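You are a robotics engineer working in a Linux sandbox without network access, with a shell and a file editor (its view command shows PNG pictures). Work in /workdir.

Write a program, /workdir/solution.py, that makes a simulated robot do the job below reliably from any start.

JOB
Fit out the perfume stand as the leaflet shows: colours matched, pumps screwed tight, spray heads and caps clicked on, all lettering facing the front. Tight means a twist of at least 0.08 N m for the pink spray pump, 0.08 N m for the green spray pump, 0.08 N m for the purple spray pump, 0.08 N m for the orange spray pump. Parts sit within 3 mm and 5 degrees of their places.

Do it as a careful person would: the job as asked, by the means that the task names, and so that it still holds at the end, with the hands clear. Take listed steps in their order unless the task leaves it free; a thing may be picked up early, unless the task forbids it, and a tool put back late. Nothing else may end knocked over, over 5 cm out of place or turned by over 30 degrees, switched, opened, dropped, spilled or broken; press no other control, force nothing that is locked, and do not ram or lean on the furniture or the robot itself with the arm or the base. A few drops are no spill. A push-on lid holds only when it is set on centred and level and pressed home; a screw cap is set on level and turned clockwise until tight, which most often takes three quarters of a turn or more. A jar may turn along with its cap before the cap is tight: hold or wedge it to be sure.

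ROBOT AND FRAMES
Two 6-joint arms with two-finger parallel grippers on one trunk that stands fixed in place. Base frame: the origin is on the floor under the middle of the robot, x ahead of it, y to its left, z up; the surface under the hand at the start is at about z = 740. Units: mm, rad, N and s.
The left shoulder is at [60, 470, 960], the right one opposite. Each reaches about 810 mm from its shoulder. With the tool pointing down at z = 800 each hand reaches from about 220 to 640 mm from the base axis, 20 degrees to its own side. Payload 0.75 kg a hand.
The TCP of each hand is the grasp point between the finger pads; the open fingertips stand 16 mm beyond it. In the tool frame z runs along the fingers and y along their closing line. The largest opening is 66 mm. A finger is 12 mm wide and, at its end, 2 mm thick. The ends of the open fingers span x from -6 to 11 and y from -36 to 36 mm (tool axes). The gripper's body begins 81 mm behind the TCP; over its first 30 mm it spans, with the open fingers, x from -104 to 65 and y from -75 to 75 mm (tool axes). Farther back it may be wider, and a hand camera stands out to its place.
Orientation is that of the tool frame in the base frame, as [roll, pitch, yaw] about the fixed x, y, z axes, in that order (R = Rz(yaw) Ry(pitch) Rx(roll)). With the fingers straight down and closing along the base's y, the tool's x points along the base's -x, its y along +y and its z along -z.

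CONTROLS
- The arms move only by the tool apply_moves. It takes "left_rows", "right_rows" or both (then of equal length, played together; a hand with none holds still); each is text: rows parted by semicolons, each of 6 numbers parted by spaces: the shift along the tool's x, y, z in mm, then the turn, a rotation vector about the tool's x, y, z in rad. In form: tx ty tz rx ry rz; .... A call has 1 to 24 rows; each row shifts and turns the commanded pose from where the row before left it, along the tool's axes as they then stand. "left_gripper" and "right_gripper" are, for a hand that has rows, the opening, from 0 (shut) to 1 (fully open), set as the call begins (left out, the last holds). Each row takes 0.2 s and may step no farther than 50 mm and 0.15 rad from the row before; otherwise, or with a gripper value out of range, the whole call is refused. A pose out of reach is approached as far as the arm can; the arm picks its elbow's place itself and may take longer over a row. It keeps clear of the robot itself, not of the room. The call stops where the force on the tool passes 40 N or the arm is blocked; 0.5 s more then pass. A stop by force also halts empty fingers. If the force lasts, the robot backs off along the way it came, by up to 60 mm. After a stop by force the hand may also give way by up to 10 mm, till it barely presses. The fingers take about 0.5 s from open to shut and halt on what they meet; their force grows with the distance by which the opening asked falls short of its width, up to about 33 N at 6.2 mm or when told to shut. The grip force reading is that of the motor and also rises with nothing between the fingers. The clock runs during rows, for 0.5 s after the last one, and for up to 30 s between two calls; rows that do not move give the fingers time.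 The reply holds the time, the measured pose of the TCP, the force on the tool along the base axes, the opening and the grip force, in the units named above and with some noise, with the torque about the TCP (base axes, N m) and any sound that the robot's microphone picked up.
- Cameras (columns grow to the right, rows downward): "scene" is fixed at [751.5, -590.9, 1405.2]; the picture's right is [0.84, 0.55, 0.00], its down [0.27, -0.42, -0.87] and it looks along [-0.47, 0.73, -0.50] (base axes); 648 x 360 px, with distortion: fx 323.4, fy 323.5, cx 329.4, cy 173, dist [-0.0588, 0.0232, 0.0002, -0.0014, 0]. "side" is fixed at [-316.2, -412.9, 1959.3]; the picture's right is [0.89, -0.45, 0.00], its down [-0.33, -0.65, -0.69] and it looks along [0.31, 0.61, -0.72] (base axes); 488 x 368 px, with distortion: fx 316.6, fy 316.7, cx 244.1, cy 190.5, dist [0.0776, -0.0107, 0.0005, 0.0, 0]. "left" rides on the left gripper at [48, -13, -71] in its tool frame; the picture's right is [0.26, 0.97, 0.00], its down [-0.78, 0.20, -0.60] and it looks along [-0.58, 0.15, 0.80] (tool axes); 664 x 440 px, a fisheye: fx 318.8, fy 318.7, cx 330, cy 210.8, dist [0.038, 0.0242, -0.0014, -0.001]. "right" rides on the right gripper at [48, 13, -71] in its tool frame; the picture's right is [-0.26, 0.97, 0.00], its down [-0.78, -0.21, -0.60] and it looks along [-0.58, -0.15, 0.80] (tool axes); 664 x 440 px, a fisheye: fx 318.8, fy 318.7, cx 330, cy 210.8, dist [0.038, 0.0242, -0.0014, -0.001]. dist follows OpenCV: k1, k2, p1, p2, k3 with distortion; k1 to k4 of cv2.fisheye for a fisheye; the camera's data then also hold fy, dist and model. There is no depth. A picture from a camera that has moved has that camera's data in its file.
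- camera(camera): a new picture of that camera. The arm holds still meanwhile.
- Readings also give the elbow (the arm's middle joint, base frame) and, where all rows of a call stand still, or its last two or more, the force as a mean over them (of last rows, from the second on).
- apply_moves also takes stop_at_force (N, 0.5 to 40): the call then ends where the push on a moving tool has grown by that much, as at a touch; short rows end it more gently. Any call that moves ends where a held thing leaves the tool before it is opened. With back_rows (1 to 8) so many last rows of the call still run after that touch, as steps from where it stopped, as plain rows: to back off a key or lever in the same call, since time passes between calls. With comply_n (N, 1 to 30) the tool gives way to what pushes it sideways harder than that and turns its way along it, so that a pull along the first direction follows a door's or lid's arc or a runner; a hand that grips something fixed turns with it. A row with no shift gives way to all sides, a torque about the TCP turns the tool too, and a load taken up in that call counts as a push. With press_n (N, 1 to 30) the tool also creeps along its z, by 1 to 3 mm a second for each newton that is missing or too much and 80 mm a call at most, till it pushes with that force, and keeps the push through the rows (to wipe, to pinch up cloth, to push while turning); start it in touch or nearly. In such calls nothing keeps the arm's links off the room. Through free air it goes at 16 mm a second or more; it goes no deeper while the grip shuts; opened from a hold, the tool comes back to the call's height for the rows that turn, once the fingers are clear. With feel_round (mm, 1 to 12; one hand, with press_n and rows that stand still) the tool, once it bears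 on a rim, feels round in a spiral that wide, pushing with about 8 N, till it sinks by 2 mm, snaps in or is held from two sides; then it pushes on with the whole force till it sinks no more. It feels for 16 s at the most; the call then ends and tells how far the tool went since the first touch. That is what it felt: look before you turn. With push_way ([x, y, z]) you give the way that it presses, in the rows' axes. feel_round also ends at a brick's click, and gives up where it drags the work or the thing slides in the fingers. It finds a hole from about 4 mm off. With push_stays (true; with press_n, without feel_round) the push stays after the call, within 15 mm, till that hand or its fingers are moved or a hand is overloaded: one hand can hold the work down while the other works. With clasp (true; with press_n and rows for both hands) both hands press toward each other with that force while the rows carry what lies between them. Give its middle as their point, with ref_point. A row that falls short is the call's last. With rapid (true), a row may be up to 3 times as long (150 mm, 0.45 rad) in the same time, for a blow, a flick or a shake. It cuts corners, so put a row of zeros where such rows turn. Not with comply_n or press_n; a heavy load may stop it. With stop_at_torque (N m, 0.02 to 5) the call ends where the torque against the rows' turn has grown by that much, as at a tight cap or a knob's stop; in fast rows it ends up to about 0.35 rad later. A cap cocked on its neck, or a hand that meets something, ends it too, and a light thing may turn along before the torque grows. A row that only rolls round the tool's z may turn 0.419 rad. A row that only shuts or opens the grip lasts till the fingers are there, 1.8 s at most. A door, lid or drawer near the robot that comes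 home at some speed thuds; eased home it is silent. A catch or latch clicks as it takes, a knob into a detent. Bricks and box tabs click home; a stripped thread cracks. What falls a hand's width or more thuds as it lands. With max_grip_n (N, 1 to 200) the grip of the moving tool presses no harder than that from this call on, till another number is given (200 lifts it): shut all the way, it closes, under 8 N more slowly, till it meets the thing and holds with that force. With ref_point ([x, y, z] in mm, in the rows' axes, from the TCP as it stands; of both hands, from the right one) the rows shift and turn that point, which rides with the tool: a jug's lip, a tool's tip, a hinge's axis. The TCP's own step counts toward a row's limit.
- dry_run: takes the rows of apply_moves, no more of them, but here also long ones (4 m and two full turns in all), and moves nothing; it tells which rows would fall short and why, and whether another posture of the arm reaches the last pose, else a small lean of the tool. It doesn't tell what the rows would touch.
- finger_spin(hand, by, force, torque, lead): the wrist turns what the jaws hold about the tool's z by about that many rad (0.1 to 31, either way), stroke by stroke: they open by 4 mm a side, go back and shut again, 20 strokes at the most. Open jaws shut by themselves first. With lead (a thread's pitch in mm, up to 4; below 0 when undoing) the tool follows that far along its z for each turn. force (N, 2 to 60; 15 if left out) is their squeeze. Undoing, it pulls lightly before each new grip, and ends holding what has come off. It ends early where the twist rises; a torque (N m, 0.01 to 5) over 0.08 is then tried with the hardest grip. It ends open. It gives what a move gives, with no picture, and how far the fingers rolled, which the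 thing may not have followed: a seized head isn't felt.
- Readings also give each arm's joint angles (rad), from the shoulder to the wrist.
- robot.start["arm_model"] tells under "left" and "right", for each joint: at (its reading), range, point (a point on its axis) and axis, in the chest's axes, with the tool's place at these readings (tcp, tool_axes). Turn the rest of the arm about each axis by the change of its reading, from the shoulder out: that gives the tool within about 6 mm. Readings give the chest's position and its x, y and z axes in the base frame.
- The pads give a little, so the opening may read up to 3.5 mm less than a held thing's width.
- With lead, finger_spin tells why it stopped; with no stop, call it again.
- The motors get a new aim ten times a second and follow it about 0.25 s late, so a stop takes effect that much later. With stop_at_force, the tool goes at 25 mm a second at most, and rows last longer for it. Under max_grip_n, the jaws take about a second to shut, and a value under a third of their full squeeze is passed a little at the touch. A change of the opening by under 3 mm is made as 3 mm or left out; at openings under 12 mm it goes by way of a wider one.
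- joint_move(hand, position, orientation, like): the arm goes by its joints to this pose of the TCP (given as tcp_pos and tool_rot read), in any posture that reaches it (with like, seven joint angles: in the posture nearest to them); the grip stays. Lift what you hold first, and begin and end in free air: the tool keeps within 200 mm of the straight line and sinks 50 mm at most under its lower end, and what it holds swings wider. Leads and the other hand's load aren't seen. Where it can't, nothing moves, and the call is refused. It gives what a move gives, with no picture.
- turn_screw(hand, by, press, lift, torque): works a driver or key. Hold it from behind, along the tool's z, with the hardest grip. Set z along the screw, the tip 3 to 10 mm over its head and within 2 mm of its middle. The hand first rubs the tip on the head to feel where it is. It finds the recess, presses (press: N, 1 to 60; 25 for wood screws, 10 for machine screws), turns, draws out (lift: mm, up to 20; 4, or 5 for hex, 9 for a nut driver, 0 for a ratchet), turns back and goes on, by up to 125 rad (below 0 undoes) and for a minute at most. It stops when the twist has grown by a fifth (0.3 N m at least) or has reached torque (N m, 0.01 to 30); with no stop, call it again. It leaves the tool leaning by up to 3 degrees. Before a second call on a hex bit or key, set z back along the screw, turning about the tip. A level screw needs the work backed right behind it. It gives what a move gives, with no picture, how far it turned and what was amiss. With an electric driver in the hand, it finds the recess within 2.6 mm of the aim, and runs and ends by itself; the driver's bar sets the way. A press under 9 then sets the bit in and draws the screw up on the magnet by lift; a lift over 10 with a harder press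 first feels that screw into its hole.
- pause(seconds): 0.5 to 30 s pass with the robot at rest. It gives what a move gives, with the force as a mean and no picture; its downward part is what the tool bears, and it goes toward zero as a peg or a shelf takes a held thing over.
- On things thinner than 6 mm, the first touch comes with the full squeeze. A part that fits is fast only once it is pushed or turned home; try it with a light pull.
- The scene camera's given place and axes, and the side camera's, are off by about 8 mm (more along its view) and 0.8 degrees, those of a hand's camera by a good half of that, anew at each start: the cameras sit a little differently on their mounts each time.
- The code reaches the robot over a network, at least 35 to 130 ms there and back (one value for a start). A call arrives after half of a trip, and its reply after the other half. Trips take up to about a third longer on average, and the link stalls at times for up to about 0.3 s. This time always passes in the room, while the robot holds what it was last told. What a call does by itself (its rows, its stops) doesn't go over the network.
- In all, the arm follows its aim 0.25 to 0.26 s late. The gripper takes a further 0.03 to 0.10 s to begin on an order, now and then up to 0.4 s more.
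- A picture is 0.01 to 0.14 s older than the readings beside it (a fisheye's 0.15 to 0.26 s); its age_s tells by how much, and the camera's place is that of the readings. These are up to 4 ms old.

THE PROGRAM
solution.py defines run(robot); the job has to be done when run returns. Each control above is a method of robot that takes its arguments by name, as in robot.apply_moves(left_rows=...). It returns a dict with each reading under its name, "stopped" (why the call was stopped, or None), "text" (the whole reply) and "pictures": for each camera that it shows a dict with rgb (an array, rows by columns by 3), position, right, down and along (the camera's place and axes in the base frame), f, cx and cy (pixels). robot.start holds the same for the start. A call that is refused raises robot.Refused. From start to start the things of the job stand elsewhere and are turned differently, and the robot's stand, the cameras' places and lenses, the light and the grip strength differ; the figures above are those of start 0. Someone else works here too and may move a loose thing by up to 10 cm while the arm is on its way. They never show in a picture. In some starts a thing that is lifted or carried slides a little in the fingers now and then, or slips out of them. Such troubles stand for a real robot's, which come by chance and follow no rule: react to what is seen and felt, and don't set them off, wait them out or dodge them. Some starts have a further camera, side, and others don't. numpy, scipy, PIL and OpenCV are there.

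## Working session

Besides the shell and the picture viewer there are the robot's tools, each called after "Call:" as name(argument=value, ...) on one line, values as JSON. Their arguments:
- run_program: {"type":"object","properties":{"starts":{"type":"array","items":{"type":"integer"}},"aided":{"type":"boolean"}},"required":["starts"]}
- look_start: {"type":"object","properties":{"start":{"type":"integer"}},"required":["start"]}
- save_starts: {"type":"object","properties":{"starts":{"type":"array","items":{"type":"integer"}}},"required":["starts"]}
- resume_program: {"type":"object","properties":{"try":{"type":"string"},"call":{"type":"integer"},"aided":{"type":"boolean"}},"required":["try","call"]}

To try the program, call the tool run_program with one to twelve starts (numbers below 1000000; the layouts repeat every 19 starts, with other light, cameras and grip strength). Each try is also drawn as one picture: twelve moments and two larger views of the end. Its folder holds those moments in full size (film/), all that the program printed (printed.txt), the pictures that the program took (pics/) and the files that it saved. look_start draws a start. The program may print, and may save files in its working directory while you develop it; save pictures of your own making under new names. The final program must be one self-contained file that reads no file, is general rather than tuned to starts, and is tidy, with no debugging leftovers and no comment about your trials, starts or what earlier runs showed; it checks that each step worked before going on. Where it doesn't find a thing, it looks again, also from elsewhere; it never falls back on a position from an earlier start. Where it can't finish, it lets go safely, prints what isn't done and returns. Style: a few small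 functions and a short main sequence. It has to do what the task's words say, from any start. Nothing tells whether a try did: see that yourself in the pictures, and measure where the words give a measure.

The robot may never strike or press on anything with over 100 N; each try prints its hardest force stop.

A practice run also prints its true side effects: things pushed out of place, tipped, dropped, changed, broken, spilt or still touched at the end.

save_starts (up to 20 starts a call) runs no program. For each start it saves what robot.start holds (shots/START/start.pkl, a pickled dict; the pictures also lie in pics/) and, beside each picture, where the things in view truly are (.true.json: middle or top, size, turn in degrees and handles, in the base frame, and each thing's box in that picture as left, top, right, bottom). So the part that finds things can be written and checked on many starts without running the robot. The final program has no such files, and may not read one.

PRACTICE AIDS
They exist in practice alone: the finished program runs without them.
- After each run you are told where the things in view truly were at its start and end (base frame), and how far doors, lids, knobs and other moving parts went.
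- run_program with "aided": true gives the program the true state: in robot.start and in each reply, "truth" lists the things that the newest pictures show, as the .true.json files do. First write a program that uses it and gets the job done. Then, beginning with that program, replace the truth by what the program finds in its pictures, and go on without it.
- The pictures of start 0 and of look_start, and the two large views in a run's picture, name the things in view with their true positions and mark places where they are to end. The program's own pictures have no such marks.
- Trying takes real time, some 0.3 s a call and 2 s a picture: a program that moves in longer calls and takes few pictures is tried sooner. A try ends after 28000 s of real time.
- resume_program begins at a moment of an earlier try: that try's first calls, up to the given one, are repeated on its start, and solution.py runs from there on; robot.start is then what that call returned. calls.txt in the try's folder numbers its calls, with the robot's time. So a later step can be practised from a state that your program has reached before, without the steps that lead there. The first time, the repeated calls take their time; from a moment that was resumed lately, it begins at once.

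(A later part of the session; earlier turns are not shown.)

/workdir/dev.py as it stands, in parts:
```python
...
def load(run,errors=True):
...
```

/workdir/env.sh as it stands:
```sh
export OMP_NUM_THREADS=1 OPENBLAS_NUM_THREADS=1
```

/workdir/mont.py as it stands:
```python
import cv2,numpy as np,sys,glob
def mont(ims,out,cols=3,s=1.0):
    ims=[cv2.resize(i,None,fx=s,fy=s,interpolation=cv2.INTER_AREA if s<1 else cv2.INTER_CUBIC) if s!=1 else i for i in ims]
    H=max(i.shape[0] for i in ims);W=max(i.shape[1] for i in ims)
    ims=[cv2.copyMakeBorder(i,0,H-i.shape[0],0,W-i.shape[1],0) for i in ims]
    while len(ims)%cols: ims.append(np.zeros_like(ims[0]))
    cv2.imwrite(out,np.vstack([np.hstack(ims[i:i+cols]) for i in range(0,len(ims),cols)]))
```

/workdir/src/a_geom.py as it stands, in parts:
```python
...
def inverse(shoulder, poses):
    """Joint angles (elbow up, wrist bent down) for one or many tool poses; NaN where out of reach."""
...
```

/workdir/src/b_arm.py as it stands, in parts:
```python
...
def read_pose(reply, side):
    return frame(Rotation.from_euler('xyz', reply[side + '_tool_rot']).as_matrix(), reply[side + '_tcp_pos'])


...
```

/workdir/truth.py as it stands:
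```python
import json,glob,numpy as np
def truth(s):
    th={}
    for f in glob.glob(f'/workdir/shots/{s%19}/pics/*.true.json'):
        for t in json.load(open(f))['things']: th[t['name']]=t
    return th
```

```bash
cd /workdir && for s in 1 4; do echo == $s; cut -c1-200 runs/012_start$s/trace.txt; done
```

```text
== 1
PICK purple bottle left lean 0.0
   TRUE purple bottle ([453.0, 357.0, 783.0], -132.0, 0, [748.0, 818.0])
   measure purple bottle [-1.4   1.4   1.21] [0.08 0.08 0.14] [(73, 116), (52, 53), (51, 115), (49, 51)]
114 down [-1.56  0.27 -1.76] [0.8 0.1 0.1] F[-5.  2.  0.] M0.08 o44.0 g0  
116 shut [-1.57  1.06 -1.67] [ 1.   0.2 -0.1] F[-2.  0.  2.] M0.07 o31.4 g22  
118 lifted [ 2.07 -0.28  1.13] [ 0.6 -0.7 -0.3] F[-2.  1. -9.] M-0.05 o31.4 g23  
   TRUE purple bottle ([423.0, 82.0, 836.0], -108.0, 1, [801.0, 871.0])
   in hand [-0.55  0.35  0.58] [-0.52  0.    0.25] [0.11 0.05 0.16] [(86, 110), (60, 83)]
   in hand [-0.41  0.39  0.43] [-0.73  0.09  0.01] [0.11 0.05 0.16] [(80, 109), (64, 83)]
   stand [0.08 0.21 0.06] [ 0.15 -0.07  0.09] [0.05 0.07 0.11] [(58, 61), (109, 132), (70, 70), (138, 158)]
129 above [ 0.43 -1.04 18.32] [ 0.3 -0.2  0.2] F[-9. 10.  2.] M-0.1 o31.4 g22  
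131 push 14.0 0 [ 0.21 -0.2  18.24] [-0.1  0.   0. ] F[-8.  9.  8.] M-0.07 o31.4 g22  
133 push 0.0 3 [ 1.82 -0.77 17.74] [-0.3 -0.6  0. ] F[-4.  6. 26.] M0.03 o31.4 g23  
136 open  F[ 2. -1. -3.] M0.0 o44.4 g0  
   TRUE purple bottle ([417.0, 111.0, 785.0], -108.0, 0, [750.0, 820.0])
PICK purple pump left lean 20.0
   TRUE purple pump ([440.0, -43.0, 791.0], -90.0, 0, [754.0, 829.0])
   measure purple pump [1.93 0.95 1.  ] [0.13 0.14 0.3 ] [(39, 39), (19, 20), (10, 23), (29, 37), (0, 18), (17, 22)]
149 down [ 0.61 -0.57 -0.49] [-0.1  0.  -0. ] F[ 9. -9.  7.] M0.01 o31.3 g0  
151 shut [-0.41 -0.57  1.02] [-0.1  0.2 -0.2] F[ 11. -12.  10.] M0.05 o18.5 g22  
153 lifted [-4.89 -2.39 -0.45] [-0.1  1.1 -0.2] F[ 0.  2. -6.] M0.0 o18.4 g23  
   TRUE purple pump ([385.0, 108.0, 873.0], -94.0, 0, [835.0, 910.0])
   in hand [-1.12  0.13 -0.61] [ 0.32 -1.47 -0.12] [0.25 0.08 0.55] [(28, 28), (0, 15), (17, 34), (32, 38)]
   in hand [-1.24  0.2  -0.14] [ 0.13 -3.01 -0.07] [0.27 0.08 0.58] [(22, 27), (6, 15), (16, 34), (17, 37)]
   stand [-0.17  0.02  0.03] [ 0.07 -0.06  0.07] [0.11 0.12 0.15] [(49, 49), (57, 61), (57, 57), (92, 98)]
   site [-0.06 -0.2   0.36] [-0.08 -0.21  0.36] [0.22 0.25 0.36] [(39, 77), (40, 40), (28, 83), (12, 39)]
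167 above [-1.42  0.36 57.69] [ 0.5  0.  -0.4] F[-3.  4.  2.] M0.06 o18.4 g22  
169 push 48.0 0 [ 1.82 -1.48 50.71] [-0.3 -0.5 -0.4] F[ 2. -2.  4.] M0.02 o18.4 g22  
173 push 12.0 0 [ 0.73 -2.22 15.27] [-0.5 -0.5  0.2] F[ 2. -1.  5.] M0.05 o18.4 g22  
175 push 0.0 2 [ 1.22 -0.95 -0.07] [-0.1 -0.3  0.3] F[ 1. -1.  5.] M-0.04 o18.4 g23  
177 open  F[-1.  2. -3.] M0.02 o31.4 g0  
   TRUE purple pump ([417.0, 111.0, 802.0], -94.0, 0, [765.0, 840.0])
SCREW left 0 23
189 at pump [-0.39 -0.03  1.01] [ 0.7 -0.2  0.2] F[-10.  12.   1.] M0.0 o31.4 g0  
191 shut [ 0.82 -1.12  1.43] [ 0.4 -0.5  0.2] F[-6.  6.  2.] M0.01 o19.0 g9  
195 turn 75 lag 7.0 [ 0.41 -2.42  1.24] [ 0.4 -0.5  0.2] F[-9.  8.  0.] M0.08 o19.0 g10  
199 turn 150 lag 4.6 [-0.07 -0.92  1.33] [ 0.3 -0.5  0.2] F[  8. -10.  -4.] M0.06 o19.0 g9  
   TRUE purple pump ([418.0, 110.0, 802.0], 114.0, 3, [764.0, 840.0])
203 turn 225 lag 7.5 [ 1.42 -1.82  0.43] [ 0.6 -0.4  0.3] F[-3.  3.  5.] M0.1 o19.0 g10  
207 turn 300 lag 7.4 [-0.15 -1.34 -0.65] [ 0.3 -0.2  0.5] F[ 12. -13.  -4.] M0.05 o19.0 g10  
   TRUE purple pump ([416.0, 110.0, 801.0], -37.0, 2, [763.0, 839.0])
209 turn 330 lag 2.5 [-0.08 -0.63  1.23] [ 0.5 -0.2  0.2] F[-4.  3. -7.] M0.07 o18.8 g10  
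   TRUE purple pump ([416.0, 111.0, 802.0], -67.0, 2, [764.0, 840.0])
226 back [-0.18 -0.14  1.12] [-0.7  0.1 -0.2] F[ 0. -1. -3.] M-0.09 o29.8 g0  
229 shut [0.31 0.27 1.5 ] [-0.6 -0.   0.4] F[ 3. -4. -1.] M0.02 o18.7 g18  
232 turn 405 lag 17.0 [-0.21  0.56  1.89] [-0.4  0.   1.1] F[ 4. -5. -1.] M0.08 o18.7 g18  
236 turn 480 lag 21.1 [-0.3   1.25  0.28] [-0.2  0.1  1.3] F[-4.  4.  5.] M0.11 o18.7 g18  
   TRUE purple pump ([417.0, 111.0, 798.0], 144.0, 1, [761.0, 836.0])
240 turn 555 lag 19.3 [-0.1   1.76  0.46] [-0.2 -0.   1.2] F[ 1. -0.  0.] M0.13 o18.5 g18  
243 turn 630 lag 0.0 [6.58 1.62 4.91] [-0.7 -0.8 24.9] F[ 4. -3. -0.] M-0.01 o0.0 g26 stopped in row 11 (left hand): the held thing left the tool; the commanded pose is now the measured one stopped in
   TRUE purple pump ([414.0, 109.0, 802.0], 86.0, 6, [763.0, 841.0])
246 turn 660 lag 11.1 [5.84 0.72 3.04] [-1.1 -1.   1. ] F[11. -6.  2.] M0.06 o0.0 g26  
   TRUE purple pump ([413.0, 110.0, 800.0], 86.0, 7, [761.0, 839.0])
   TRUE purple pump ([418.0, 111.0, 798.0], 86.0, 0, [760.0, 835.0])
PICK purple head left lean 20.0
   TRUE purple head ([299.0, -134.0, 755.0], -90.0, 0, [748.0, 762.0])
   measure purple head [ 1.04 -2.73  0.19] [0.1  0.11 0.47] [(29, 39), (26, 33)]
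271 down [-0.31 -0.67  0.21] [ 0.2  0.8 -0.2] F[-6. 14.  4.] M-0.04 o24.0 g0  
273 shut [ 0.5  -1.86  0.32] [ 0.   0.5 -0.2] F[-7. 16.  3.] M0.05 o11.8 g19  
274 lifted [ 1.13 -0.86  3.32] [-0.1  0.4 -0. ] F[-0. -1. -7.] M0.02 o11.8 g20  
   TRUE purple head ([427.0, 100.0, 895.0], -167.0, 1, [888.0, 902.0])
   in hand [0.85 0.17 0.86] [-0.04  0.42 -0.08] [0.61 0.18 0.98] [(24, 28)]
   in hand [0.65 0.16 0.95] [ 0.15 -1.    0.01] [0.69 0.19 1.01] [(16, 28)]
   stand [-0.38  0.01 -0.5 ] [ 0.09 -0.03  0.04] [0.1  0.13 0.31] [(55, 55), (75, 92), (61, 63), (63, 83)]
   site [0.36 0.18 1.1 ] [0.32 0.22 1.1 ] [0.18 0.18 0.45] [(58, 84), (14, 17), (34, 37), (7, 11)]
287 above [ 0.92  1.7  10.48] [-0.  -0.7  0.1] F[ 18. -14.  -2.] M0.01 o11.8 g20  
289 push 4.0 0 [ 0.76 -0.65  3.37] [ 0.  -0.1 -0.3] F[ 4. -2.  8.] M-0.03 o11.8 g20  
290 push 2.0 0 [ 0.9  -0.15  3.5 ] [-0.3  0.1  0.2] F[ 13. -12.  -3.] M0.0 o11.8 g20  
291 push 2.5 3 [1.09 0.35 3.48] [-0.1 -0.1  0.2] F[ 18. -13.   0.] M-0.05 o11.8 g20  
291    rel [2.   2.05 3.48] [-0.1 -0.8  0.3] F[ 18. -13.   0.] M-0.05 o11.8 g20  
298 above [ 1.11 -0.35  2.51] [-0.2 -0.2 -0.1] F[-2.  2.  2.] M0.12 o11.8 g19  
300 push 4.0 0 [-0.   -0.3   2.21] [ 0.  -0.1  0. ] F[1. 0. 6.] M-0.06 o11.8 g19  
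301 push 2.0 0 [ 0.53 -0.5   2.14] [-0.4  0.   0. ] F[-1.  0.  6.] M-0.06 o11.8 g20  
302 push 1.1 3 [ 0.13 -0.42 -0.09] [-0.1 -0.2  0.1] F[ 9. -6. 10.] M-0.09 o11.8 g20  
302    rel [ 1.24 -0.78 -0.09] [-0.3 -0.4  0. ] F[ 9. -6. 10.] M-0.09 o11.8 g20  
310 above [-0.07 -0.24  5.05] [ 0.4 -0.7 -0.2] F[ 3. -2.  1.] M0.1 o11.8 g19  
311 push 4.0 0 [-0.09 -0.01  4.25] [ 0. -0.  0.] F[ 7. -5.  2.] M-0.03 o11.8 g20  
312 push 2.0 0 [ 0.11 -0.21  3.75] [ 0. -0.  0.] F[ 3. -4.  4.] M-0.04 o11.8 g19  
313 push 2.8 3 [0.12 0.29 3.45] [0.  0.  0.1] F[ 4. -3.  4.] M-0.06 o11.8 g20  
313    rel [0.05 0.05 3.45] [ 0.4 -0.7 -0.1] F[ 4. -3.  4.] M-0.06 o11.8 g20  
   TRUE purple head ([418.0, 111.0, 842.0], -168.0, 1, [835.0, 849.0])
315 push 2.4 6 [-0.16 -0.03  1.85] [0.  0.  0.1] F[-4.  4.  5.] M0.05 o11.8 g20  
316 push 0.8 9 [-0.13  0.05 -0.35] [-0.1 -0.1  0.2] F[ 6. -6. 10.] M-0.04 o11.8 g20  
318 push -1.4 12 [ 0.07  0.05 -0.85] [-0. -0.  0.] F[-7.  6. 12.] M-0.05 o11.8 g19  
320 push -1.9 15 [ 2.69 -1.06 -3.74] [-0.2 -0.5  0. ] F[ 1.  1. 14.] M-0.04 o11.8 g20  heard: snap
322 open  F[-4.  3. -1.] M-0.05 o22.8 g0  
   TRUE purple head ([417.0, 111.0, 835.0], -168.0, 3, [827.0, 842.0])
== 4
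PICK purple bottle left lean 20.0
   TRUE purple bottle ([397.0, 147.0, 783.0], -95.0, 0, [748.0, 818.0])
   measure purple bottle [ 0.8  -0.39  0.36] [0.07 0.14 0.16] [(60, 102), (53, 53), (62, 113), (48, 49)]
121 down [-0.57  1.46 -4.73] [ 0.3 -0.   0.1] F[-2.  2.  4.] M-0.04 o44.1 g0  
123 shut [-0.57  1.57 -4.83] [ 0.3 -0.   0.1] F[-1.  1.  4.] M-0.14 o31.4 g23  
124 lifted [ 0.68 -0.19 -5.45] [ 0.2  0.1 -0.2] F[-0.  0. -9.] M0.09 o31.4 g23  
   TRUE purple bottle ([304.0, -96.0, 840.0], -90.0, 0, [805.0, 875.0])
   in hand [-0.48  0.38  0.45] [-0.39  1.81 -1.4 ] [0.13 0.07 0.15] [(91, 127), (64, 72)]
   in hand [-0.34  0.33  0.12] [0.45 1.27 0.18] [0.13 0.08 0.16] [(74, 118), (58, 73)]
   stand [-0.1   0.08 -0.82] [-0.04 -0.05  0.02] [0.09 0.13 0.2 ] [(23, 24), (47, 63), (33, 33), (39, 43)]
138 above [-0.2   0.58 17.52] [ 0.2 -0.1  0.4] F[-2.  4.  1.] M0.01 o31.4 g24  
140 push 14.0 0 [-0.45 -0.99 16.35] [-0.4  0.2 -0.5] F[-1.  1.  3.] M-0.06 o31.4 g23  
142 push 0.0 3 [-0.41 -0.31  1.31] [ 0.1  0.1 -0.5] F[-5. 12.  4.] M-0.06 o31.4 g23  
144 open  F[ 4. -8.  0.] M-0.1 o44.3 g0  
   TRUE purple bottle ([331.0, -103.0, 785.0], -90.0, 0, [750.0, 820.0])
PICK purple pump right lean 0.0
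   TRUE purple pump ([377.0, -245.0, 791.0], -93.0, 0, [754.0, 829.0])
   measure purple pump [-0.77 -0.33  0.76] [0.09 0.07 0.32] [(37, 37), (17, 17), (19, 19), (40, 40), (0, 10), (18, 18)]
163 down [ 0.14  0.22 -2.83] [ 0.3 -0.  -0.3] F[-3. -1.  3.] M0.06 o31.0 g0  
165 shut [ 0.53  0.33 -3.33] [ 0.5 -0.1 -0.7] F[3. 3. 4.] M0.04 o22.2 g23  
167 lifted [ 0.74 -0.26 -2.71] [ 0.2  0.  -0.7] F[-1. -1. -7.] M-0.07 o22.2 g23  
   TRUE purple pump ([358.0, -115.0, 878.0], -52.0, 1, [840.0, 915.0])
   in hand [-2.92 -0.28  2.01] [-0.43 -0.31  0.02] [0.23 0.09 0.41] [(26, 26), (21, 23), (24, 30), (17, 17)]
   in hand [-3.03 -0.19  2.13] [-0.35 -0.4  -0.02] [0.22 0.08 0.39] [(26, 26), (24, 24), (23, 30), (16, 16)]
   stand [-0.04 -0.   -0.35] [0.07 0.03 0.13] [0.06 0.14 0.25] [(45, 47), (85, 88), (48, 48), (83, 94)]
   site [ 0.4  -0.69  1.05] [ 0.49 -0.71  1.05] [0.18 0.14 0.29] [(63, 82), (37, 37), (80, 82), (37, 37)]
180 above [ 0.88 -0.89 57.48] [0.1 0.4 0.2] F[1. 2. 4.] M-0.09 o22.2 g23  
182 push 48.0 0 [-0.35 -0.71 46.97] [-0.3  0.3  0.1] F[-0. -1.  4.] M-0.03 o22.2 g23  
185 push 12.0 0 [ 0.54  0.13 12.25] [-0.2  0.2 -0. ] F[2. 3. 5.] M-0.03 o22.2 g23  
187 push 0.0 2 [-1.25 -0.44 -1.94] [-0.1  0.   0. ] F[3. 3. 5.] M-0.01 o22.2 g24  
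189 open  F[ 1.  0. -3.] M-0.03 o31.2 g0  
   TRUE purple pump ([331.0, -103.0, 802.0], -53.0, 0, [765.0, 840.0])
SCREW right 0 22
201 at pump [ 0.75 -0.22 -2.21] [ 0.  -0.4 -0.2] F[4. 5. 3.] M-0.03 o31.2 g0  
203 shut [ 0.15  0.49 -2.31] [ 0.  -0.5 -0.4] F[-3. -4.  2.] M-0.02 o20.9 g10  
207 turn 75 lag 6.0 [ 0.66 -0.1  -2.7 ] [-0.1 -0.5 -0.2] F[2. 1. 6.] M-0.02 o18.4 g12  
211 turn 150 lag 7.9 [-1.04  0.09 -2.31] [-0.1 -0.4 -0.1] F[ 5.  7. -5.] M0.09 o18.4 g12  
   TRUE purple pump ([332.0, -101.0, 802.0], 166.0, 2, [764.0, 840.0])
215 turn 225 lag 8.5 [ 0.44  1.06 -2.84] [ 0.2 -0.1 -0.6] F[-4. -5.  2.] M-0.02 o18.4 g11  
218 turn 300 lag 9.1 [-0.25  0.28 -2.81] [-0.  -0.3 -0.2] F[ 8. 11. -4.] M-0.01 o18.4 g11  
   TRUE purple pump ([331.0, -104.0, 802.0], 16.0, 3, [763.0, 840.0])
220 turn 315 lag 7.8 [-0.54  0.08 -2.71] [-0.1 -0.3 -0.2] F[ 9. 10. -4.] M-0.04 o18.4 g12  
   TRUE purple pump ([331.0, -105.0, 802.0], 2.0, 3, [763.0, 840.0])
241 back [-0.4   0.07  6.5 ] [ 0.3  1.1 -0.3] F[ 1.  1. -3.] M0.08 o30.4 g0  
243 shut [0.88 1.59 6.9 ] [ 0.8  0.7 -0.7] F[3. 3. 0.] M-0.03 o18.2 g18  
247 turn 390 lag 6.8 [2.57 2.61 9.71] [ 1.3  0.2 -0.5] F[ 4.  4. -0.] M0.04 o8.6 g18  
250 turn 465 lag 2.4 [0.6  1.88 8.9 ] [ 0.6  0.8 -0.7] F[-3. -4. 12.] M0.02 o8.6 g18  
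   TRUE purple pump ([333.0, -100.0, 800.0], -122.0, 4, [762.0, 838.0])
254 turn 540 lag -4.6 [-1.42  2.1   7.2 ] [ 0.7  0.8 -1. ] F[ 1.  3. 14.] M0.0 o8.6 g18  
257 turn 615 lag 0.0 [-1.34  6.5   7.28] [ 1.4  0.5 16.9] F[0. 0. 0.] M-0.01 o0.0 g24 stopped in row 11 (right hand): the held thing left the tool; the commanded pose is now the measured one stopped i
   TRUE purple pump ([332.0, -104.0, 798.0], 146.0, 1, [760.0, 836.0])
259 turn 630 lag 9.1 [-0.51  3.    8.2 ] [ 0.8  0.7 -0.2] F[ 8. 14. -0.] M0.06 o0.0 g23  
   TRUE purple pump ([332.0, -105.0, 799.0], 146.0, 5, [760.0, 838.0])
279 back [-1.47  0.28 -7.02] [-0.2 -0.1 -0.2] F[1. 3. 2.] M0.04 o30.0 g0  
281 shut [-1.97  0.58 -6.83] [-0.1 -0.1 -0.2] F[ 0. -1.  3.] M0.01 o18.4 g30  
285 turn 705 lag 22.8 [-5.47  3.58 -6.35] [0.2 0.2 1. ] F[-3.  1.  1.] M0.28 o18.2 g30  
   TRUE purple pump ([331.0, -102.0, 798.0], 126.0, 0, [760.0, 835.0])
PICK purple head right lean 0.0
   TRUE purple head ([233.0, -328.0, 755.0], -93.0, 0, [748.0, 762.0])
   measure purple head [-1.2   0.14  0.68] [0.12 0.3  0.94] [(20, 31), (26, 38)]
300 down [-0.15 -0.15 -0.96] [-0.7  0.3 -0.1] F[-7. -5.  6.] M-0.07 o22.4 g0  
302 shut [ 1.63  1.09 -1.15] [-0.6 -0.1 -0. ] F[-4. -2.  5.] M0.07 o11.8 g24  
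304 lifted [ 0.9   0.16 -2.01] [-0.7 -0.1  0.1] F[ -2.  -3. -10.] M0.1 o11.8 g24  
   TRUE purple head ([366.0, -103.0, 893.0], -120.0, 0, [886.0, 900.0])
   in hand [0.05 0.08 0.26] [-0.26 -0.5   0.02] [0.51 0.2  0.9 ] [(23, 25)]
   in hand [-0.28 -0.04  0.52] [ 0.04 -2.12 -0.01] [0.52 0.18 0.91] [(26, 27)]
   stand [-0.23  0.18 -0.55] [ 0.08 -0.02 -0.01] [0.06 0.14 0.24] [(43, 43), (84, 88), (50, 51), (76, 98)]
   site [ 0.15 -0.05  0.66] [ 0.14 -0.06  0.66] [0.18 0.17 0.3 ] [(63, 83), (14, 18), (54, 81), (11, 16)]
316 above [-0.16  2.05  4.77] [-0.2 -0.5  0. ] F[2. 2. 3.] M-0.03 o11.8 g24  
318 push 4.0 0 [0.09 0.2  4.27] [ 0.1 -0.1  0. ] F[2. 3. 4.] M0.0 o11.8 g23  
319 push 2.0 0 [0.18 0.51 4.07] [ 0.3 -0.2 -0. ] F[ 3.  3. 10.] M-0.03 o11.8 g24  
320 push 3.1 3 [-0.01  0.11  4.07] [ 0.1 -0.1 -0. ] F[-4. -4.  4.] M0.02 o11.8 g23  
320    rel [-0.17  2.16  4.07] [-0.1 -0.6 -0. ] F[-4. -4.  4.] M0.02 o11.8 g23  
324 above [ 0.95 -0.06  7.98] [-0.2 -0.5 -0.2] F[3. 3. 5.] M-0.01 o11.8 g24  
325 push 4.0 0 [-0.42  0.2   4.17] [-0.  0.  0.] F[3. 2. 5.] M0.02 o11.8 g24  
326 push 2.0 0 [ 0.27 -0.02  3.35] [ 0.1  0.3 -0.3] F[-1.  2.  6.] M0.0 o11.8 g24  
327 push 2.4 3 [-0.43  0.29  2.85] [0.1 0.3 0.1] F[2. 3. 7.] M0.03 o11.8 g24  
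327    rel [0.52 0.22 2.85] [-0.1 -0.2 -0.1] F[2. 3. 7.] M0.03 o11.8 g24  
334 above [-0.59 -1.24  4.68] [0.3 0.8 0. ] F[-2. -2.  1.] M-0.01 o11.8 g24  
336 push 4.0 0 [-0.    0.    4.48] [0. 0. 0.] F[1. 0. 4.] M0.02 o11.8 g24  
337 push 2.0 0 [0.09 0.5  4.08] [ 0.1 -0.   0. ] F[1. 2. 5.] M0.01 o11.8 g23  
338 push 3.1 3 [0.59 0.31 3.3 ] [ 0.1 -0.2  0.5] F[2. 2. 6.] M-0.04 o11.8 g24  
338    rel [ 0.   -0.93  3.3 ] [0.4 0.6 0.5] F[2. 2. 6.] M-0.04 o11.8 g24  
   TRUE purple head ([331.0, -103.0, 842.0], -119.0, 2, [834.0, 849.0])
339 push 2.3 6 [0.28 0.81 1.49] [ 0.1 -0.2 -0.2] F[2. 2. 9.] M0.0 o11.8 g24  
341 push 0.5 9 [0.17 0.61 0.08] [ 0.2 -0.1  0.2] F[ 2.  2. 12.] M-0.05 o11.8 g24  
343 push -0.9 12 [ 0.15  0.1  -4.12] [ 0.   0.  -0.4] F[-2. -3. 11.] M0.05 o11.8 g24  heard: snap
345 open  F[-2. -3. -2.] M-0.08 o22.8 g0  
   TRUE purple head ([331.0, -103.0, 835.0], -120.0, 1, [828.0, 842.0])
```

```bash
cd /workdir && ls -la runs/012_start4 runs/012_start4/pics | head -30; sed -n 95,110p runs/012_start4/calls.txt | cut -c1-400; cat exp/e1.py; ls runs
```

```text
runs/012_start4:
total 26912
drwxr-xr-x  4 agent agent     4096 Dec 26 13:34 .
drwxr-xr-x 33 agent agent     4096 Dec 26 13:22 ..
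-rw-r--r--  1 agent agent     5003 Jan  1  1970 calls.txt
-rw-r--r--  1 agent agent 26011545 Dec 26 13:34 dev.pkl
drwxr-xr-x  2 agent agent     4096 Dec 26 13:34 film
-rw-r--r--  1 agent agent  1455657 Jan  1  1970 film.png
drwxr-xr-x  2 agent agent     4096 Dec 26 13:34 pics
-rw-r--r--  1 agent agent        0 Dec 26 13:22 printed.txt
-rw-r--r--  1 agent agent    53172 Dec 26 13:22 solution.py
-rw-r--r--  1 agent agent     7247 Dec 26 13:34 trace.txt

runs/012_start4/pics:
total 23680
drwxr-xr-x 2 agent agent   4096 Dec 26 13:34 .
drwxr-xr-x 4 agent agent   4096 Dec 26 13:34 ..
-rw-r--r-- 1 agent agent    267 Jan  1  1970 000_left.json
-rw-r--r-- 1 agent agent 383921 Jan  1  1970 000_left.png
-rw-r--r-- 1 agent agent    273 Jan  1  1970 000_right.json
-rw-r--r-- 1 agent agent 470462 Jan  1  1970 000_right.png
-rw-r--r-- 1 agent agent    275 Jan  1  1970 000_scene.json
-rw-r--r-- 1 agent agent 369134 Jan  1  1970 000_scene.png
-rw-r--r-- 1 agent agent    269 Jan  1  1970 000_side.json
-rw-r--r-- 1 agent agent 264622 Jan  1  1970 000_side.png
-rw-r--r-- 1 agent agent    272 Jan  1  1970 005_left.json
-rw-r--r-- 1 agent agent 346078 Jan  1  1970 005_left.png
-rw-r--r-- 1 agent agent    270 Jan  1  1970 007_left.json
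-rw-r--r-- 1 agent agent 362081 Jan  1  1970 007_left.png
-rw-r--r-- 1 agent agent    272 Jan  1  1970 010_left.json
95 156.8 s camera
96 158.2 s apply_moves
97 159.6 s apply_moves
98 160.7 s apply_moves
99 161.5 s apply_moves
100 162.2 s apply_moves
101 163.0 s apply_moves
102 165.0 s apply_moves
103 167.1 s apply_moves
104 169.5 s apply_moves
105 169.6 s camera
106 171.2 s apply_moves
107 171.2 s camera
108 172.5 s apply_moves
109 173.4 s apply_moves
110 174.2 s apply_moves
import pickle
def down(yaw=0,pitch=0,roll=0,at=(0,0,0)):
    return frame(rad(yaw)*Z,at)@frame(-rad(pitch)*Y)@frame(rad(roll)*X)@frame(np.diag([-1.,1,-1]))
SH={'left':np.array([60,470,960.]),'right':np.array([60,-470,960.])}
def meas(r,h): return frame(Rotation.from_euler('xyz',r[h+'_tool_rot']).as_matrix(),r[h+'_tcp_pos'])
def run(robot):
    H=('left','right');cmd={h:meas(robot.start,h) for h in H};LOG=[]
    def go(tag,goal,n=None,pad=0,**kw):
        qa={h:inverse(SH[h],cmd[h]) for h in H};qb={h:inverse(SH[h],goal[h]) for h in H}
        if n is None: n=int(max(1,max(np.ceil(abs(qb[h]-qa[h]).max()/.06) for h in H)))
        rows={h:[] for h in H}
        for h in H:
            for i in range(n):
                P=forward(SH[h],qa[h]+(qb[h]-qa[h])*(i+1)/n);D=inv(cmd[h])@P;cmd[h]=P
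                rows[h].append(' '.join('%.5f'%v for v in [*D[:3,3],*turn_of(D)]))
            rows[h]+=['0 0 0 0 0 0']*pad
        for i in range(0,n+pad,24):
            r=robot.apply_moves(**{h+'_rows':';'.join(rows[h][i:i+24]) for h in H},**kw)
        LOG.append((tag,dict(cmd),{k:v for k,v in r.items() if k!='pictures'}))
    base={'left':down(-40,at=(420,170,950)),'right':down(40,at=(420,-170,950))}
    go('go',base)
    for i in range(8): go('zero',cmd.copy())
    for i in range(25): go('down',{h:shift(z=-1.5)@cmd[h] for h in H})
    for i in range(4): go('zero',cmd.copy(),pad=5)
    for i in range(15): go('down3',{h:shift(z=-1.5)@cmd[h] for h in H},n=3)
    for i in range(25): go('side',{h:shift(.3,.4*(1 if h=='left' else -1))@cmd[h] for h in H})
    for i in range(15): go('tiny',{h:shift(z=-.02)@cmd[h] for h in H})
    rng=np.random.default_rng(1)
    for i in range(90):
        g={}
        for h,s in zip(H,(1,-1)):
            while 1:
                r_=rng.uniform(250,720);a=rng.uniform(-50,5)*s
                at=SH[h]+[r_*np.cos(rad(a)),r_*np.sin(rad(a)),rng.uniform(-30,10)]
                P=down(a+rng.uniform(-10,10),rng.uniform(-5,45),rng.uniform(-20,20),at)@frame(rng.uniform(-1,1)*Z)
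                if i%3: P=shift(*rng.normal(0,12,3))@cmd[h]@frame(rng.normal(0,.04,3))
                q=inverse(SH[h],P)
                if (q>LOWEST).all() and (q<HIGHEST).all() and P[1,3]*s>130 and P[0,3]<520 and P[2,3]>900: break
            g[h]=P
        go('rand',g)
    pickle.dump(LOG,open('log.pkl','wb'))
002_start0
003_start0
004_start3
004_start4
005_start4
006_start4
007_start4
008_start4
008_start7
009_start10
009_start11
009_start15
009_start18
009_start2
009_start9
010_start19
010_start21
010_start22
010_start24
010_start28
010_start29
010_start30
010_start33
010_start35
010_start37
011_start0
011_start12
012_start0
012_start1
012_start12
012_start4
```

```bash
cd /workdir && . env.sh; ls runs/005_start4 runs/006_start4 runs/007_start4 runs/008_start4; cat > t13.py <<'E'
from dev import *
SH={'left':np.array([60,470,960.]),'right':np.array([60,-470,960.])}
for run in ('006_start4','007_start4'):
  try: L=pickle.load(open(f'runs/{run}/log.pkl','rb'))
  except Exception as e: print(run,e);continue
  print(run,len(L),collections.Counter(l[0] for l in L) if isinstance(L,list) else L.keys())
E
timeout 100 python t13.py
```

```text
runs/005_start4:
calls.txt
film
film.png
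j.pkl
log.pkl
pics
printed.txt
solution.py

runs/006_start4:
calls.txt
film
film.png
j.pkl
pics
printed.txt
solution.py

runs/007_start4:
calls.txt
film
film.png
log.pkl
pics
printed.txt
solution.py

runs/008_start4:
calls.txt
film
film.png
log.pkl
pics
printed.txt
solution.py
006_start4 [Errno 2] No such file or directory: 'runs/006_start4/log.pkl'
007_start4 8 Counter({'right': 8})
```

```bash
cd /workdir && . env.sh; cat > t13.py <<'E'
from dev import *
SH={'left':np.array([60,470,960.]),'right':np.array([60,-470,960.])}
np.set_printoptions(precision=1)
L=pickle.load(open(f'runs/008_start4/log.pkl','rb'))
print(len(L),collections.Counter(l[0] for l in L))
for tag,cmd,r in L[:93]:
    s=''
    for h in SH:
        P=read_pose(r,h);s+=' %s %s |'%(np.array2string(1000*(inverse(SH[h],P)-inverse(SH[h],cmd[h])),formatter={'float':'{:6.1f}'.format}),np.array2string(P[:3,3]-cmd[h][:3,3],formatter={'float':'{:5.1f}'.format}))
    print('%-5s %5.1f'%(tag,r['time']),s)
E
timeout 100 python t13.py
```

```text
183 Counter({'rand': 90, 'down': 25, 'side': 25, 'down3': 15, 'tiny': 15, 'zero': 12, 'go': 1})
go      4.0  [   0.3   28.0  -11.5   -8.7    4.5    3.4] [  0.3  -2.3  -9.8] | [  -1.4   -2.8    3.8   -6.7    6.0    7.5] [ -0.4  -2.9   0.2] |
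zero    4.7  [   0.8   28.0  -10.4   -8.6    5.5    5.9] [  0.1  -1.8 -10.1] | [  -0.4   -2.1    4.1   -8.8    2.0    5.9] [  0.1  -2.4  -0.2] |
zero    5.5  [   0.8   27.4  -10.0   -8.6    5.7    6.0] [  0.0  -1.7  -9.9] | [  -0.4   -1.7    3.1   -8.8    2.6    5.9] [  0.2  -2.3  -0.1] |
zero    6.2  [   1.0   26.8   -8.4   -8.6    4.7    6.2] [ -0.1  -1.5 -10.1] | [  -0.4   -1.2    2.3   -8.8    2.9    5.9] [  0.3  -2.2  -0.1] |
zero    7.0  [   0.9   24.8   -4.6   -8.6    0.8    6.1] [ -0.3  -1.4 -10.3] | [  -0.3   -2.2    3.5   -8.8    0.7    6.0] [  0.4  -2.1   0.0] |
zero    7.7  [   1.1   24.6   -4.2   -8.6    0.7    6.3] [ -0.3  -1.3 -10.3] | [   0.0   -1.8    2.8   -8.8    0.9    6.3] [  0.4  -1.9   0.0] |
zero    8.5  [   0.9   24.2   -4.0   -8.6    0.8    6.1] [ -0.4  -1.3 -10.2] | [  -0.1   -1.5    2.4   -8.8    1.1    6.2] [  0.5  -1.9   0.0] |
zero    9.2  [   0.9   22.4   -1.0   -8.6   -2.3    6.2] [ -0.5  -1.2 -10.2] | [  -0.4   -1.5    2.1   -8.8    1.4    5.9] [  0.6  -2.0   0.1] |
zero   10.0  [   0.9   22.3   -1.2   -8.6   -2.0    6.2] [ -0.5  -1.2 -10.1] | [  -0.3   -1.3    1.8   -8.8    1.6    6.0] [  0.6  -1.9   0.1] |
down   10.8  [   0.9   21.6   -5.5   -8.6    3.0    6.2] [ -0.4  -1.3  -8.5] | [   0.1   -2.1   -2.4   -8.8    2.6    7.4] [  1.2  -1.2   1.7] |
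down   11.5  [   1.0   19.0   -6.2   -8.7    2.3    6.3] [ -0.1  -1.5  -7.1] | [   0.8   -2.7   -5.5   -8.8    3.2    6.2] [  1.5  -0.5   2.9] |
down   12.3  [   0.8   17.1   -2.1   -8.7   -0.9    4.2] [ -0.5  -1.3  -7.4] | [   0.9   -4.5   -7.0   -8.8    2.6    6.3] [  1.9  -0.1   4.2] |
down   13.0  [   0.9   15.7   -4.7   -8.7    0.0    4.3] [ -0.1  -1.6  -6.0] | [   0.8   -3.6   -9.6   -8.8    4.2    6.3] [  2.2   0.1   4.5] |
down   13.8  [   0.7   15.1   -4.0   -8.7    2.0    4.1] [ -0.6  -1.3  -5.9] | [   0.7   -4.8   -6.3   -8.8    2.1    6.3] [  1.9  -0.2   4.1] |
down   14.5  [   1.7   13.5   -2.1   -8.8   -0.3    5.2] [ -0.3  -0.9  -5.7] | [   0.8   -6.0   -7.7   -8.8    2.8    6.3] [  2.1   0.0   5.1] |
down   15.3  [   2.0   10.7    2.8   -8.7   -0.4    5.5] [ -1.2  -0.0  -5.8] | [   0.5   -6.4   -5.1   -8.8    2.5    6.1] [  1.7  -0.5   4.5] |
down   16.0  [   2.0    9.9   -0.7   -8.8    1.9    5.6] [ -0.8  -0.3  -4.4] | [   1.3   -4.0   -8.5   -8.9    3.6    6.9] [  2.0   0.2   4.4] |
down   16.8  [   1.9    8.7   -2.3   -8.8    0.7    5.5] [ -0.3  -0.8  -3.4] | [   1.2   -4.8   -2.8   -8.9    0.7    6.9] [  1.3  -0.4   3.1] |
down   17.5  [   2.0    7.4   -5.0   -8.8    2.7    5.6] [ -0.0  -1.0  -2.0] | [   1.0   -6.9   -2.7   -8.9   -1.5    6.8] [  1.7  -0.2   4.0] |
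down   18.3  [   2.2    5.9   -4.8   -8.8    2.9    5.8] [ -0.0  -0.9  -1.4] | [   1.1   -7.3   -0.6   -8.9   -3.1    6.9] [  1.5  -0.3   3.6] |
down   19.1  [   2.1    3.5   -2.2   -8.9    0.8    5.8] [ -0.2  -0.8  -1.0] | [   1.3   -8.1   -3.1   -8.9    0.2    7.1] [  1.5  -0.2   4.7] |
down   19.8  [   2.4    1.7   -4.4   -8.9    0.8    6.2] [  0.4  -1.1   0.5] | [   0.9   -7.9   -3.7   -8.9    0.6    6.7] [  1.7  -0.3   4.8] |
down   20.6  [   2.5    0.0   -5.5   -8.9    1.6    6.3] [  0.6  -1.2   1.6] | [   1.0   -7.8   -4.2   -8.9    1.0    6.9] [  1.7  -0.2   4.9] |
down   21.3  [   2.3   -0.4   -8.3   -8.9    3.8    6.1] [  0.8  -1.5   2.6] | [   1.3   -7.2   -7.6   -8.9    5.9    7.2] [  1.6  -0.1   5.6] |
down   22.1  [   2.1   -2.4   -5.1   -9.0    2.5    6.0] [  0.3  -1.2   2.6] | [   1.2   -8.8   -4.8   -8.9    2.6    7.1] [  1.6  -0.2   5.5] |
down   22.8  [   2.5   -3.1   -6.0   -9.0    2.2    6.4] [  0.7  -1.3   3.2] | [   1.1   -5.3   -8.6   -8.9    5.0    7.1] [  2.0   0.1   5.0] |
down   23.6  [   2.7   -5.2   -4.6   -9.0    0.9    6.7] [  0.7  -1.2   3.8] | [   1.5   -4.3   -8.2   -8.9    5.5    5.5] [  1.7   0.1   4.4] |
down   24.3  [   1.9   -6.4   -5.8   -9.0    1.3    5.9] [  0.7  -1.7   4.7] | [   1.0   -4.8   -9.6   -8.9    5.3    5.0] [  2.2   0.2   5.0] |
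down   25.1  [   2.1   -8.2   -5.0   -9.0    2.3    6.1] [  0.5  -1.4   5.3] | [   1.4   -6.3   -7.8   -9.0    5.1    5.4] [  1.8   0.1   5.2] |
down   26.0  [   2.1   -9.2   -7.2   -9.1    2.4    4.2] [  1.0  -1.8   6.4] | [   1.5   -8.1   -2.7   -9.0    1.9    5.7] [  1.2  -0.3   4.6] |
down   26.8  [   2.5  -10.5   -6.2   -9.1    2.7    4.6] [  0.9  -1.5   6.7] | [   1.3   -5.8   -7.9   -9.0    6.7    5.5] [  1.6  -0.1   5.0] |
down   27.5  [   2.4  -12.1   -7.7   -9.1    3.8    4.6] [  1.1  -1.7   7.9] | [   1.0   -5.4   -7.5   -9.0    2.9    5.2] [  2.2   0.2   4.7] |
down   28.3  [   2.8  -14.5    0.4   -9.1   -1.8    5.0] [  0.4  -0.9   6.7] | [   1.8   -5.3   -7.3  -11.1    2.6    6.7] [  2.2   0.2   4.6] |
down   29.1  [   3.0  -15.9   -1.8   -9.2   -1.2    6.3] [  0.9  -1.2   8.0] | [   2.2   -4.0   -9.4  -11.1    3.5    7.1] [  2.4   0.6   4.6] |
zero   30.8  [   2.5  -14.3   -2.4   -9.1   -0.3    5.8] [  0.7  -1.3   7.4] | [   2.2   -2.7   -8.4  -11.1    3.2    7.1] [  2.2   0.4   3.7] |
zero   32.6  [   2.6  -13.4   -2.1   -9.1    0.6    5.9] [  0.5  -1.1   6.9] | [   2.1   -2.9   -6.3  -11.1    2.3    7.0] [  1.9   0.1   3.2] |
zero   34.3  [   2.6  -13.1   -1.5   -9.1   -0.3    5.9] [  0.5  -1.1   6.6] | [   2.1   -2.9   -4.7  -11.1    0.6    7.0] [  1.8  -0.0   2.7] |
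zero   36.1  [   2.6  -12.5   -1.1   -9.1   -0.3    5.9] [  0.4  -1.0   6.2] | [   1.6   -2.0   -5.4  -11.1    2.4    6.5] [  1.8  -0.3   2.5] |
down3  37.2  [   2.9  -15.4   -0.6   -9.1    2.1    6.2] [  0.1  -0.6   7.4] | [   1.6   -4.1   -6.1  -11.1    3.3    6.6] [  1.9  -0.2   3.7] |
down3  38.4  [   2.9  -15.7   -2.4   -9.2   -0.7    6.3] [  1.0  -1.3   8.1] | [   1.7   -4.0   -4.9  -11.2    1.9    6.8] [  1.8  -0.2   3.3] |
down3  39.5  [   2.3  -17.7   -2.4   -9.2   -0.9    5.7] [  0.9  -1.6   9.0] | [   1.3   -6.2   -1.0  -11.2    0.2    6.4] [  1.4  -0.8   3.2] |
down3  40.7  [   2.3  -18.9   -0.0   -9.2    0.0    5.8] [  0.3  -1.1   8.9] | [   1.3   -7.2   -3.2  -11.2    2.4    6.5] [  1.6  -0.6   4.3] |
down3  41.9  [   3.1  -17.6   -4.0   -9.2    2.6    6.6] [  1.0  -1.2   9.4] | [   1.7   -7.5   -4.9  -11.2    4.4    6.8] [  1.6  -0.4   4.9] |
down3  43.0  [   2.5  -17.6   -3.3   -9.2    2.0    6.0] [  0.8  -1.4   9.2] | [   1.6   -4.3   -7.0  -11.2    4.3    6.8] [  2.0  -0.1   4.0] |
down3  44.2  [   2.4  -16.1   -5.1   -9.2    2.2    6.0] [  1.1  -1.7   9.0] | [   1.8   -5.5   -7.4  -11.2    4.9    7.0] [  2.0  -0.0   4.7] |
down3  45.3  [   2.6  -17.2   -3.2   -9.3   -0.5    6.2] [  1.2  -1.7   9.0] | [   1.6   -6.5   -6.9  -11.3    2.4    6.9] [  2.4   0.2   5.0] |
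down3  46.5  [   2.9  -17.2   -2.9   -9.3   -0.8    6.5] [  1.3  -1.6   8.9] | [   1.5   -5.2   -7.6  -11.3    3.8    6.9] [  2.3   0.1   4.6] |
down3  47.6  [   2.4  -18.2   -3.3   -9.3    0.6    6.1] [  1.1  -1.7   9.5] | [   1.4   -4.7   -8.8  -11.3    4.5    6.8] [  2.5   0.2   4.7] |
down3  48.8  [   2.4  -17.5   -3.4   -9.3   -0.0    6.1] [  1.2  -1.8   9.2] | [   1.6   -5.9   -5.8  -11.3    4.7    7.0] [  1.8  -0.3   4.4] |
down3  50.0  [   2.1  -16.5   -4.1   -9.3    1.6    5.9] [  1.0  -1.8   8.9] | [   1.2   -6.6   -6.3  -11.3    4.0    6.7] [  2.2  -0.2   4.9] |
down3  51.1  [   2.3  -18.9   -2.6   -9.4    0.5    7.1] [  1.0  -1.7   9.6] | [   1.5   -6.0   -6.6  -11.3    3.7    7.1] [  2.2  -0.0   4.7] |
down3  52.2  [   2.0  -16.9   -4.7   -9.4    2.8    6.8] [  1.0  -1.9   9.3] | [   1.5   -7.5   -7.0  -11.3    5.5    7.1] [  2.1  -0.1   5.5] |
down3  53.4  [   2.6  -15.9   -6.8   -9.4    3.8    7.5] [  1.5  -1.9   9.4] | [   1.7   -6.8   -7.9  -11.4    5.7    7.3] [  2.2   0.1   5.4] |
side   54.2  [   1.5  -16.3   -5.4   -9.4    2.8    6.4] [  1.0  -2.2   9.2] | [   2.7   -6.8   -6.8  -11.4    4.6    8.4] [  1.8   0.4   5.1] |
side   54.9  [   0.4  -16.3   -4.3   -9.4    1.8    5.3] [  0.6  -2.5   8.9] | [   3.7   -6.9   -5.9  -11.4    3.8    9.4] [  1.4   0.7   4.9] |
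side   55.7  [  -0.3  -14.7   -5.0   -9.4    2.8    5.6] [  0.3  -2.7   8.3] | [   2.4   -6.1   -6.1  -11.3    3.2    8.1] [  1.9   0.3   4.6] |
side   56.4  [  -1.2  -14.6   -4.5   -9.4    2.1    4.7] [ -0.0  -3.0   8.1] | [   3.4   -5.0   -7.3  -11.3    5.3    9.1] [  1.5   0.6   4.4] |
side   57.2  [  -1.5  -14.4   -4.1   -9.4    1.5    4.4] [ -0.1  -3.1   7.9] | [   2.7   -4.5   -6.3  -11.3    3.8    8.3] [  1.7   0.3   3.9] |
side   58.0  [  -1.5  -14.1   -3.8   -9.4    1.0    4.4] [ -0.1  -3.1   7.7] | [   3.7   -4.7   -5.4  -11.3    3.0    9.4] [  1.3   0.6   3.7] |
side   58.7  [  -1.3  -14.2   -3.3   -9.5    0.6    4.6] [ -0.1  -3.0   7.6] | [   3.1   -4.3   -5.2  -11.3    2.5    8.8] [  1.5   0.4   3.5] |
side   59.5  [  -0.7  -14.2   -2.2   -9.5   -0.5    5.3] [ -0.0  -2.7   7.3] | [   4.0   -3.4   -6.1  -11.3    4.4    9.7] [  1.1   0.6   3.3] |
side   60.2  [  -0.5  -13.5   -2.6   -9.5    0.3    5.4] [ -0.0  -2.6   7.1] | [   3.7   -3.5   -5.2  -11.3    1.6    9.4] [  1.4   0.7   3.1] |
side   61.0  [   1.0  -13.3   -3.0   -9.5    0.5    6.9] [  0.5  -2.1   7.1] | [   4.7   -3.4   -4.7  -11.3    1.0   10.3] [  1.1   1.0   2.9] |
side   61.7  [   1.3  -13.2   -2.9   -9.6    0.2    7.3] [  0.6  -2.0   7.0] | [   5.7   -2.4   -6.0  -11.3    3.3   11.4] [  0.7   1.3   2.8] |
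side   62.5  [   0.4  -12.8   -2.1   -9.6   -0.9    6.4] [  0.3  -2.3   6.6] | [   5.4   -2.5   -5.0  -11.3    2.5   11.0] [  0.7   1.1   2.6] |
side   63.2  [   0.3  -12.8   -1.3   -9.6   -1.7    6.3] [  0.2  -2.3   6.4] | [   5.1   -2.5   -5.1  -11.3    2.5   10.7] [  0.8   1.0   2.6] |
side   64.0  [  -0.7  -11.6   -3.1   -9.5    0.8    4.3] [ -0.1  -2.6   6.3] | [   4.3   -1.8   -5.2  -11.3    1.9   10.0] [  1.1   0.8   2.3] |
side   64.7  [  -0.3  -12.1   -1.2   -9.6   -0.5    6.7] [ -0.2  -2.3   6.0] | [   5.0   -1.5   -5.7  -11.3    2.1   10.6] [  1.0   1.1   2.3] |
side   65.5  [  -0.2  -11.6   -1.3   -9.6   -0.9    6.8] [ -0.1  -2.3   5.8] | [   4.8   -2.1   -4.6  -11.3    1.6   10.5] [  0.9   0.9   2.3] |
side   66.2  [   1.0  -12.4   -0.9   -9.6   -0.4    8.0] [  0.1  -1.8   6.1] | [   4.5   -2.1   -4.7  -11.3    1.6   10.1] [  1.0   0.8   2.3] |
side   67.0  [  -0.1  -12.3   -0.9   -9.6   -0.6    6.9] [ -0.2  -2.2   6.0] | [   2.7   -1.7   -5.0  -11.3    1.5    8.3] [  1.6   0.2   2.2] |
side   67.8  [  -1.0  -11.0   -2.6   -9.5    1.8    3.9] [ -0.5  -2.5   5.9] | [   3.7   -1.3   -5.3  -11.3    2.4    9.4] [  1.2   0.5   2.1] |
side   68.5  [   0.3  -10.8   -2.3   -9.6    1.3    7.3] [ -0.1  -2.0   5.7] | [   4.6   -1.2   -4.7  -11.3    1.8   10.3] [  0.9   0.8   1.9] |
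side   69.3  [  -0.7  -11.1   -1.5   -9.6    0.8    4.3] [ -0.5  -2.3   5.6] | [   4.2    0.0   -5.4  -11.3    1.2    9.9] [  1.2   0.8   1.5] |
side   70.0  [   0.2  -10.8   -1.6   -9.6    0.6    5.2] [ -0.2  -2.0   5.5] | [   3.9    0.2   -5.3  -11.3    0.9    9.6] [  1.3   0.7   1.4] |
side   70.8  [  -0.7  -10.7   -1.0   -9.6   -0.0    4.3] [ -0.5  -2.3   5.3] | [   4.8    0.5   -5.8  -11.3    1.1   10.5] [  1.1   1.1   1.4] |
side   71.5  [  -1.8  -10.5   -0.9   -9.6   -0.3    3.2] [ -0.8  -2.7   5.2] | [   3.6   -0.2   -4.0  -11.3   -1.1    9.3] [  1.4   0.6   1.2] |
side   72.3  [  -0.8  -10.7   -0.3   -9.6   -0.7    4.2] [ -0.6  -2.3   5.1] | [   4.3   -0.4   -3.2  -11.3   -1.6   10.0] [  1.1   0.8   1.1] |
tiny   73.0  [  -0.7  -10.8    0.2   -9.6   -1.1    4.4] [ -0.6  -2.2   5.0] | [   4.2    0.3   -3.7  -11.3   -0.8    9.9] [  1.1   0.7   0.9] |
tiny   73.8  [  -0.5  -10.2   -0.3   -9.6   -0.3    4.5] [ -0.6  -2.1   4.8] | [   4.0    0.2   -3.2  -11.3   -1.2    9.7] [  1.1   0.6   0.8] |
tiny   74.6  [  -0.5  -10.1   -0.1   -9.6   -0.5    4.5] [ -0.6  -2.1   4.8] | [   4.2    0.0   -2.7  -11.3   -1.5    9.9] [  1.0   0.6   0.8] |
tiny   75.3  [  -0.3  -10.2    0.3   -9.6   -0.9    4.7] [ -0.6  -2.0   4.7] | [   4.2    0.8   -3.0  -11.3   -2.0    9.9] [  1.1   0.7   0.5] |
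tiny   76.1  [   0.3  -10.2    1.3   -9.6   -1.9    5.3] [ -0.5  -1.7   4.4] | [   3.7    0.8   -2.7  -11.3   -2.3    9.4] [  1.2   0.5   0.4] |
tiny   76.8  [   0.3  -10.1    1.4   -9.6   -2.1    5.3] [ -0.5  -1.7   4.3] | [   3.6    1.9   -4.4  -11.3    0.2    9.3] [  1.2   0.4   0.3] |
tiny   77.6  [   0.5  -10.2    1.9   -9.6   -2.4    5.5] [ -0.5  -1.6   4.2] | [   3.7    1.8   -3.8  -11.3   -0.2    9.4] [  1.1   0.4   0.2] |
tiny   78.3  [   0.5  -10.1    2.0   -9.6   -2.7    5.5] [ -0.5  -1.6   4.2] | [   3.5    1.7   -3.4  -11.3   -0.6    9.3] [  1.1   0.3   0.2] |
tiny   79.1  [   0.5  -10.0    2.1   -9.6   -2.9    5.5] [ -0.5  -1.6   4.1] | [   3.4    1.6   -2.9  -11.3   -0.9    9.1] [  1.1   0.2   0.1] |
tiny   79.9  [   0.6  -10.1    2.6   -9.6   -3.2    5.7] [ -0.5  -1.5   4.0] | [   2.6    1.2   -3.1  -11.3   -0.4    8.3] [  1.3  -0.1   0.3] |
tiny   80.6  [   0.0   -9.7    2.0   -9.6   -2.9    5.0] [ -0.6  -1.8   4.0] | [   2.6    1.3   -3.0  -11.3   -0.6   10.3] [  1.3  -0.1   0.2] |
tiny   81.4  [   0.1   -8.6    0.3   -9.5   -0.4    5.1] [ -0.6  -1.7   3.9] | [   2.4    1.2   -2.5  -11.3   -0.9   10.2] [  1.3  -0.2   0.1] |
tiny   82.1  [   0.1   -8.5    0.4   -9.5   -0.7    5.1] [ -0.6  -1.7   3.9] | [   2.5    2.6   -4.6  -11.4    1.7   10.2] [  1.3  -0.2   0.1] |
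tiny   82.9  [   0.1   -8.5    0.4   -9.5   -0.6    5.1] [ -0.6  -1.7   3.9] | [   2.4    2.3   -3.7  -11.4    1.2   10.2] [  1.2  -0.3  -0.0] |
tiny   83.6  [   0.3   -8.6    0.8   -9.6   -1.0    5.3] [ -0.6  -1.6   3.8] | [   2.4    2.2   -3.7  -11.4    1.2   10.2] [  1.2  -0.3  -0.0] |
```

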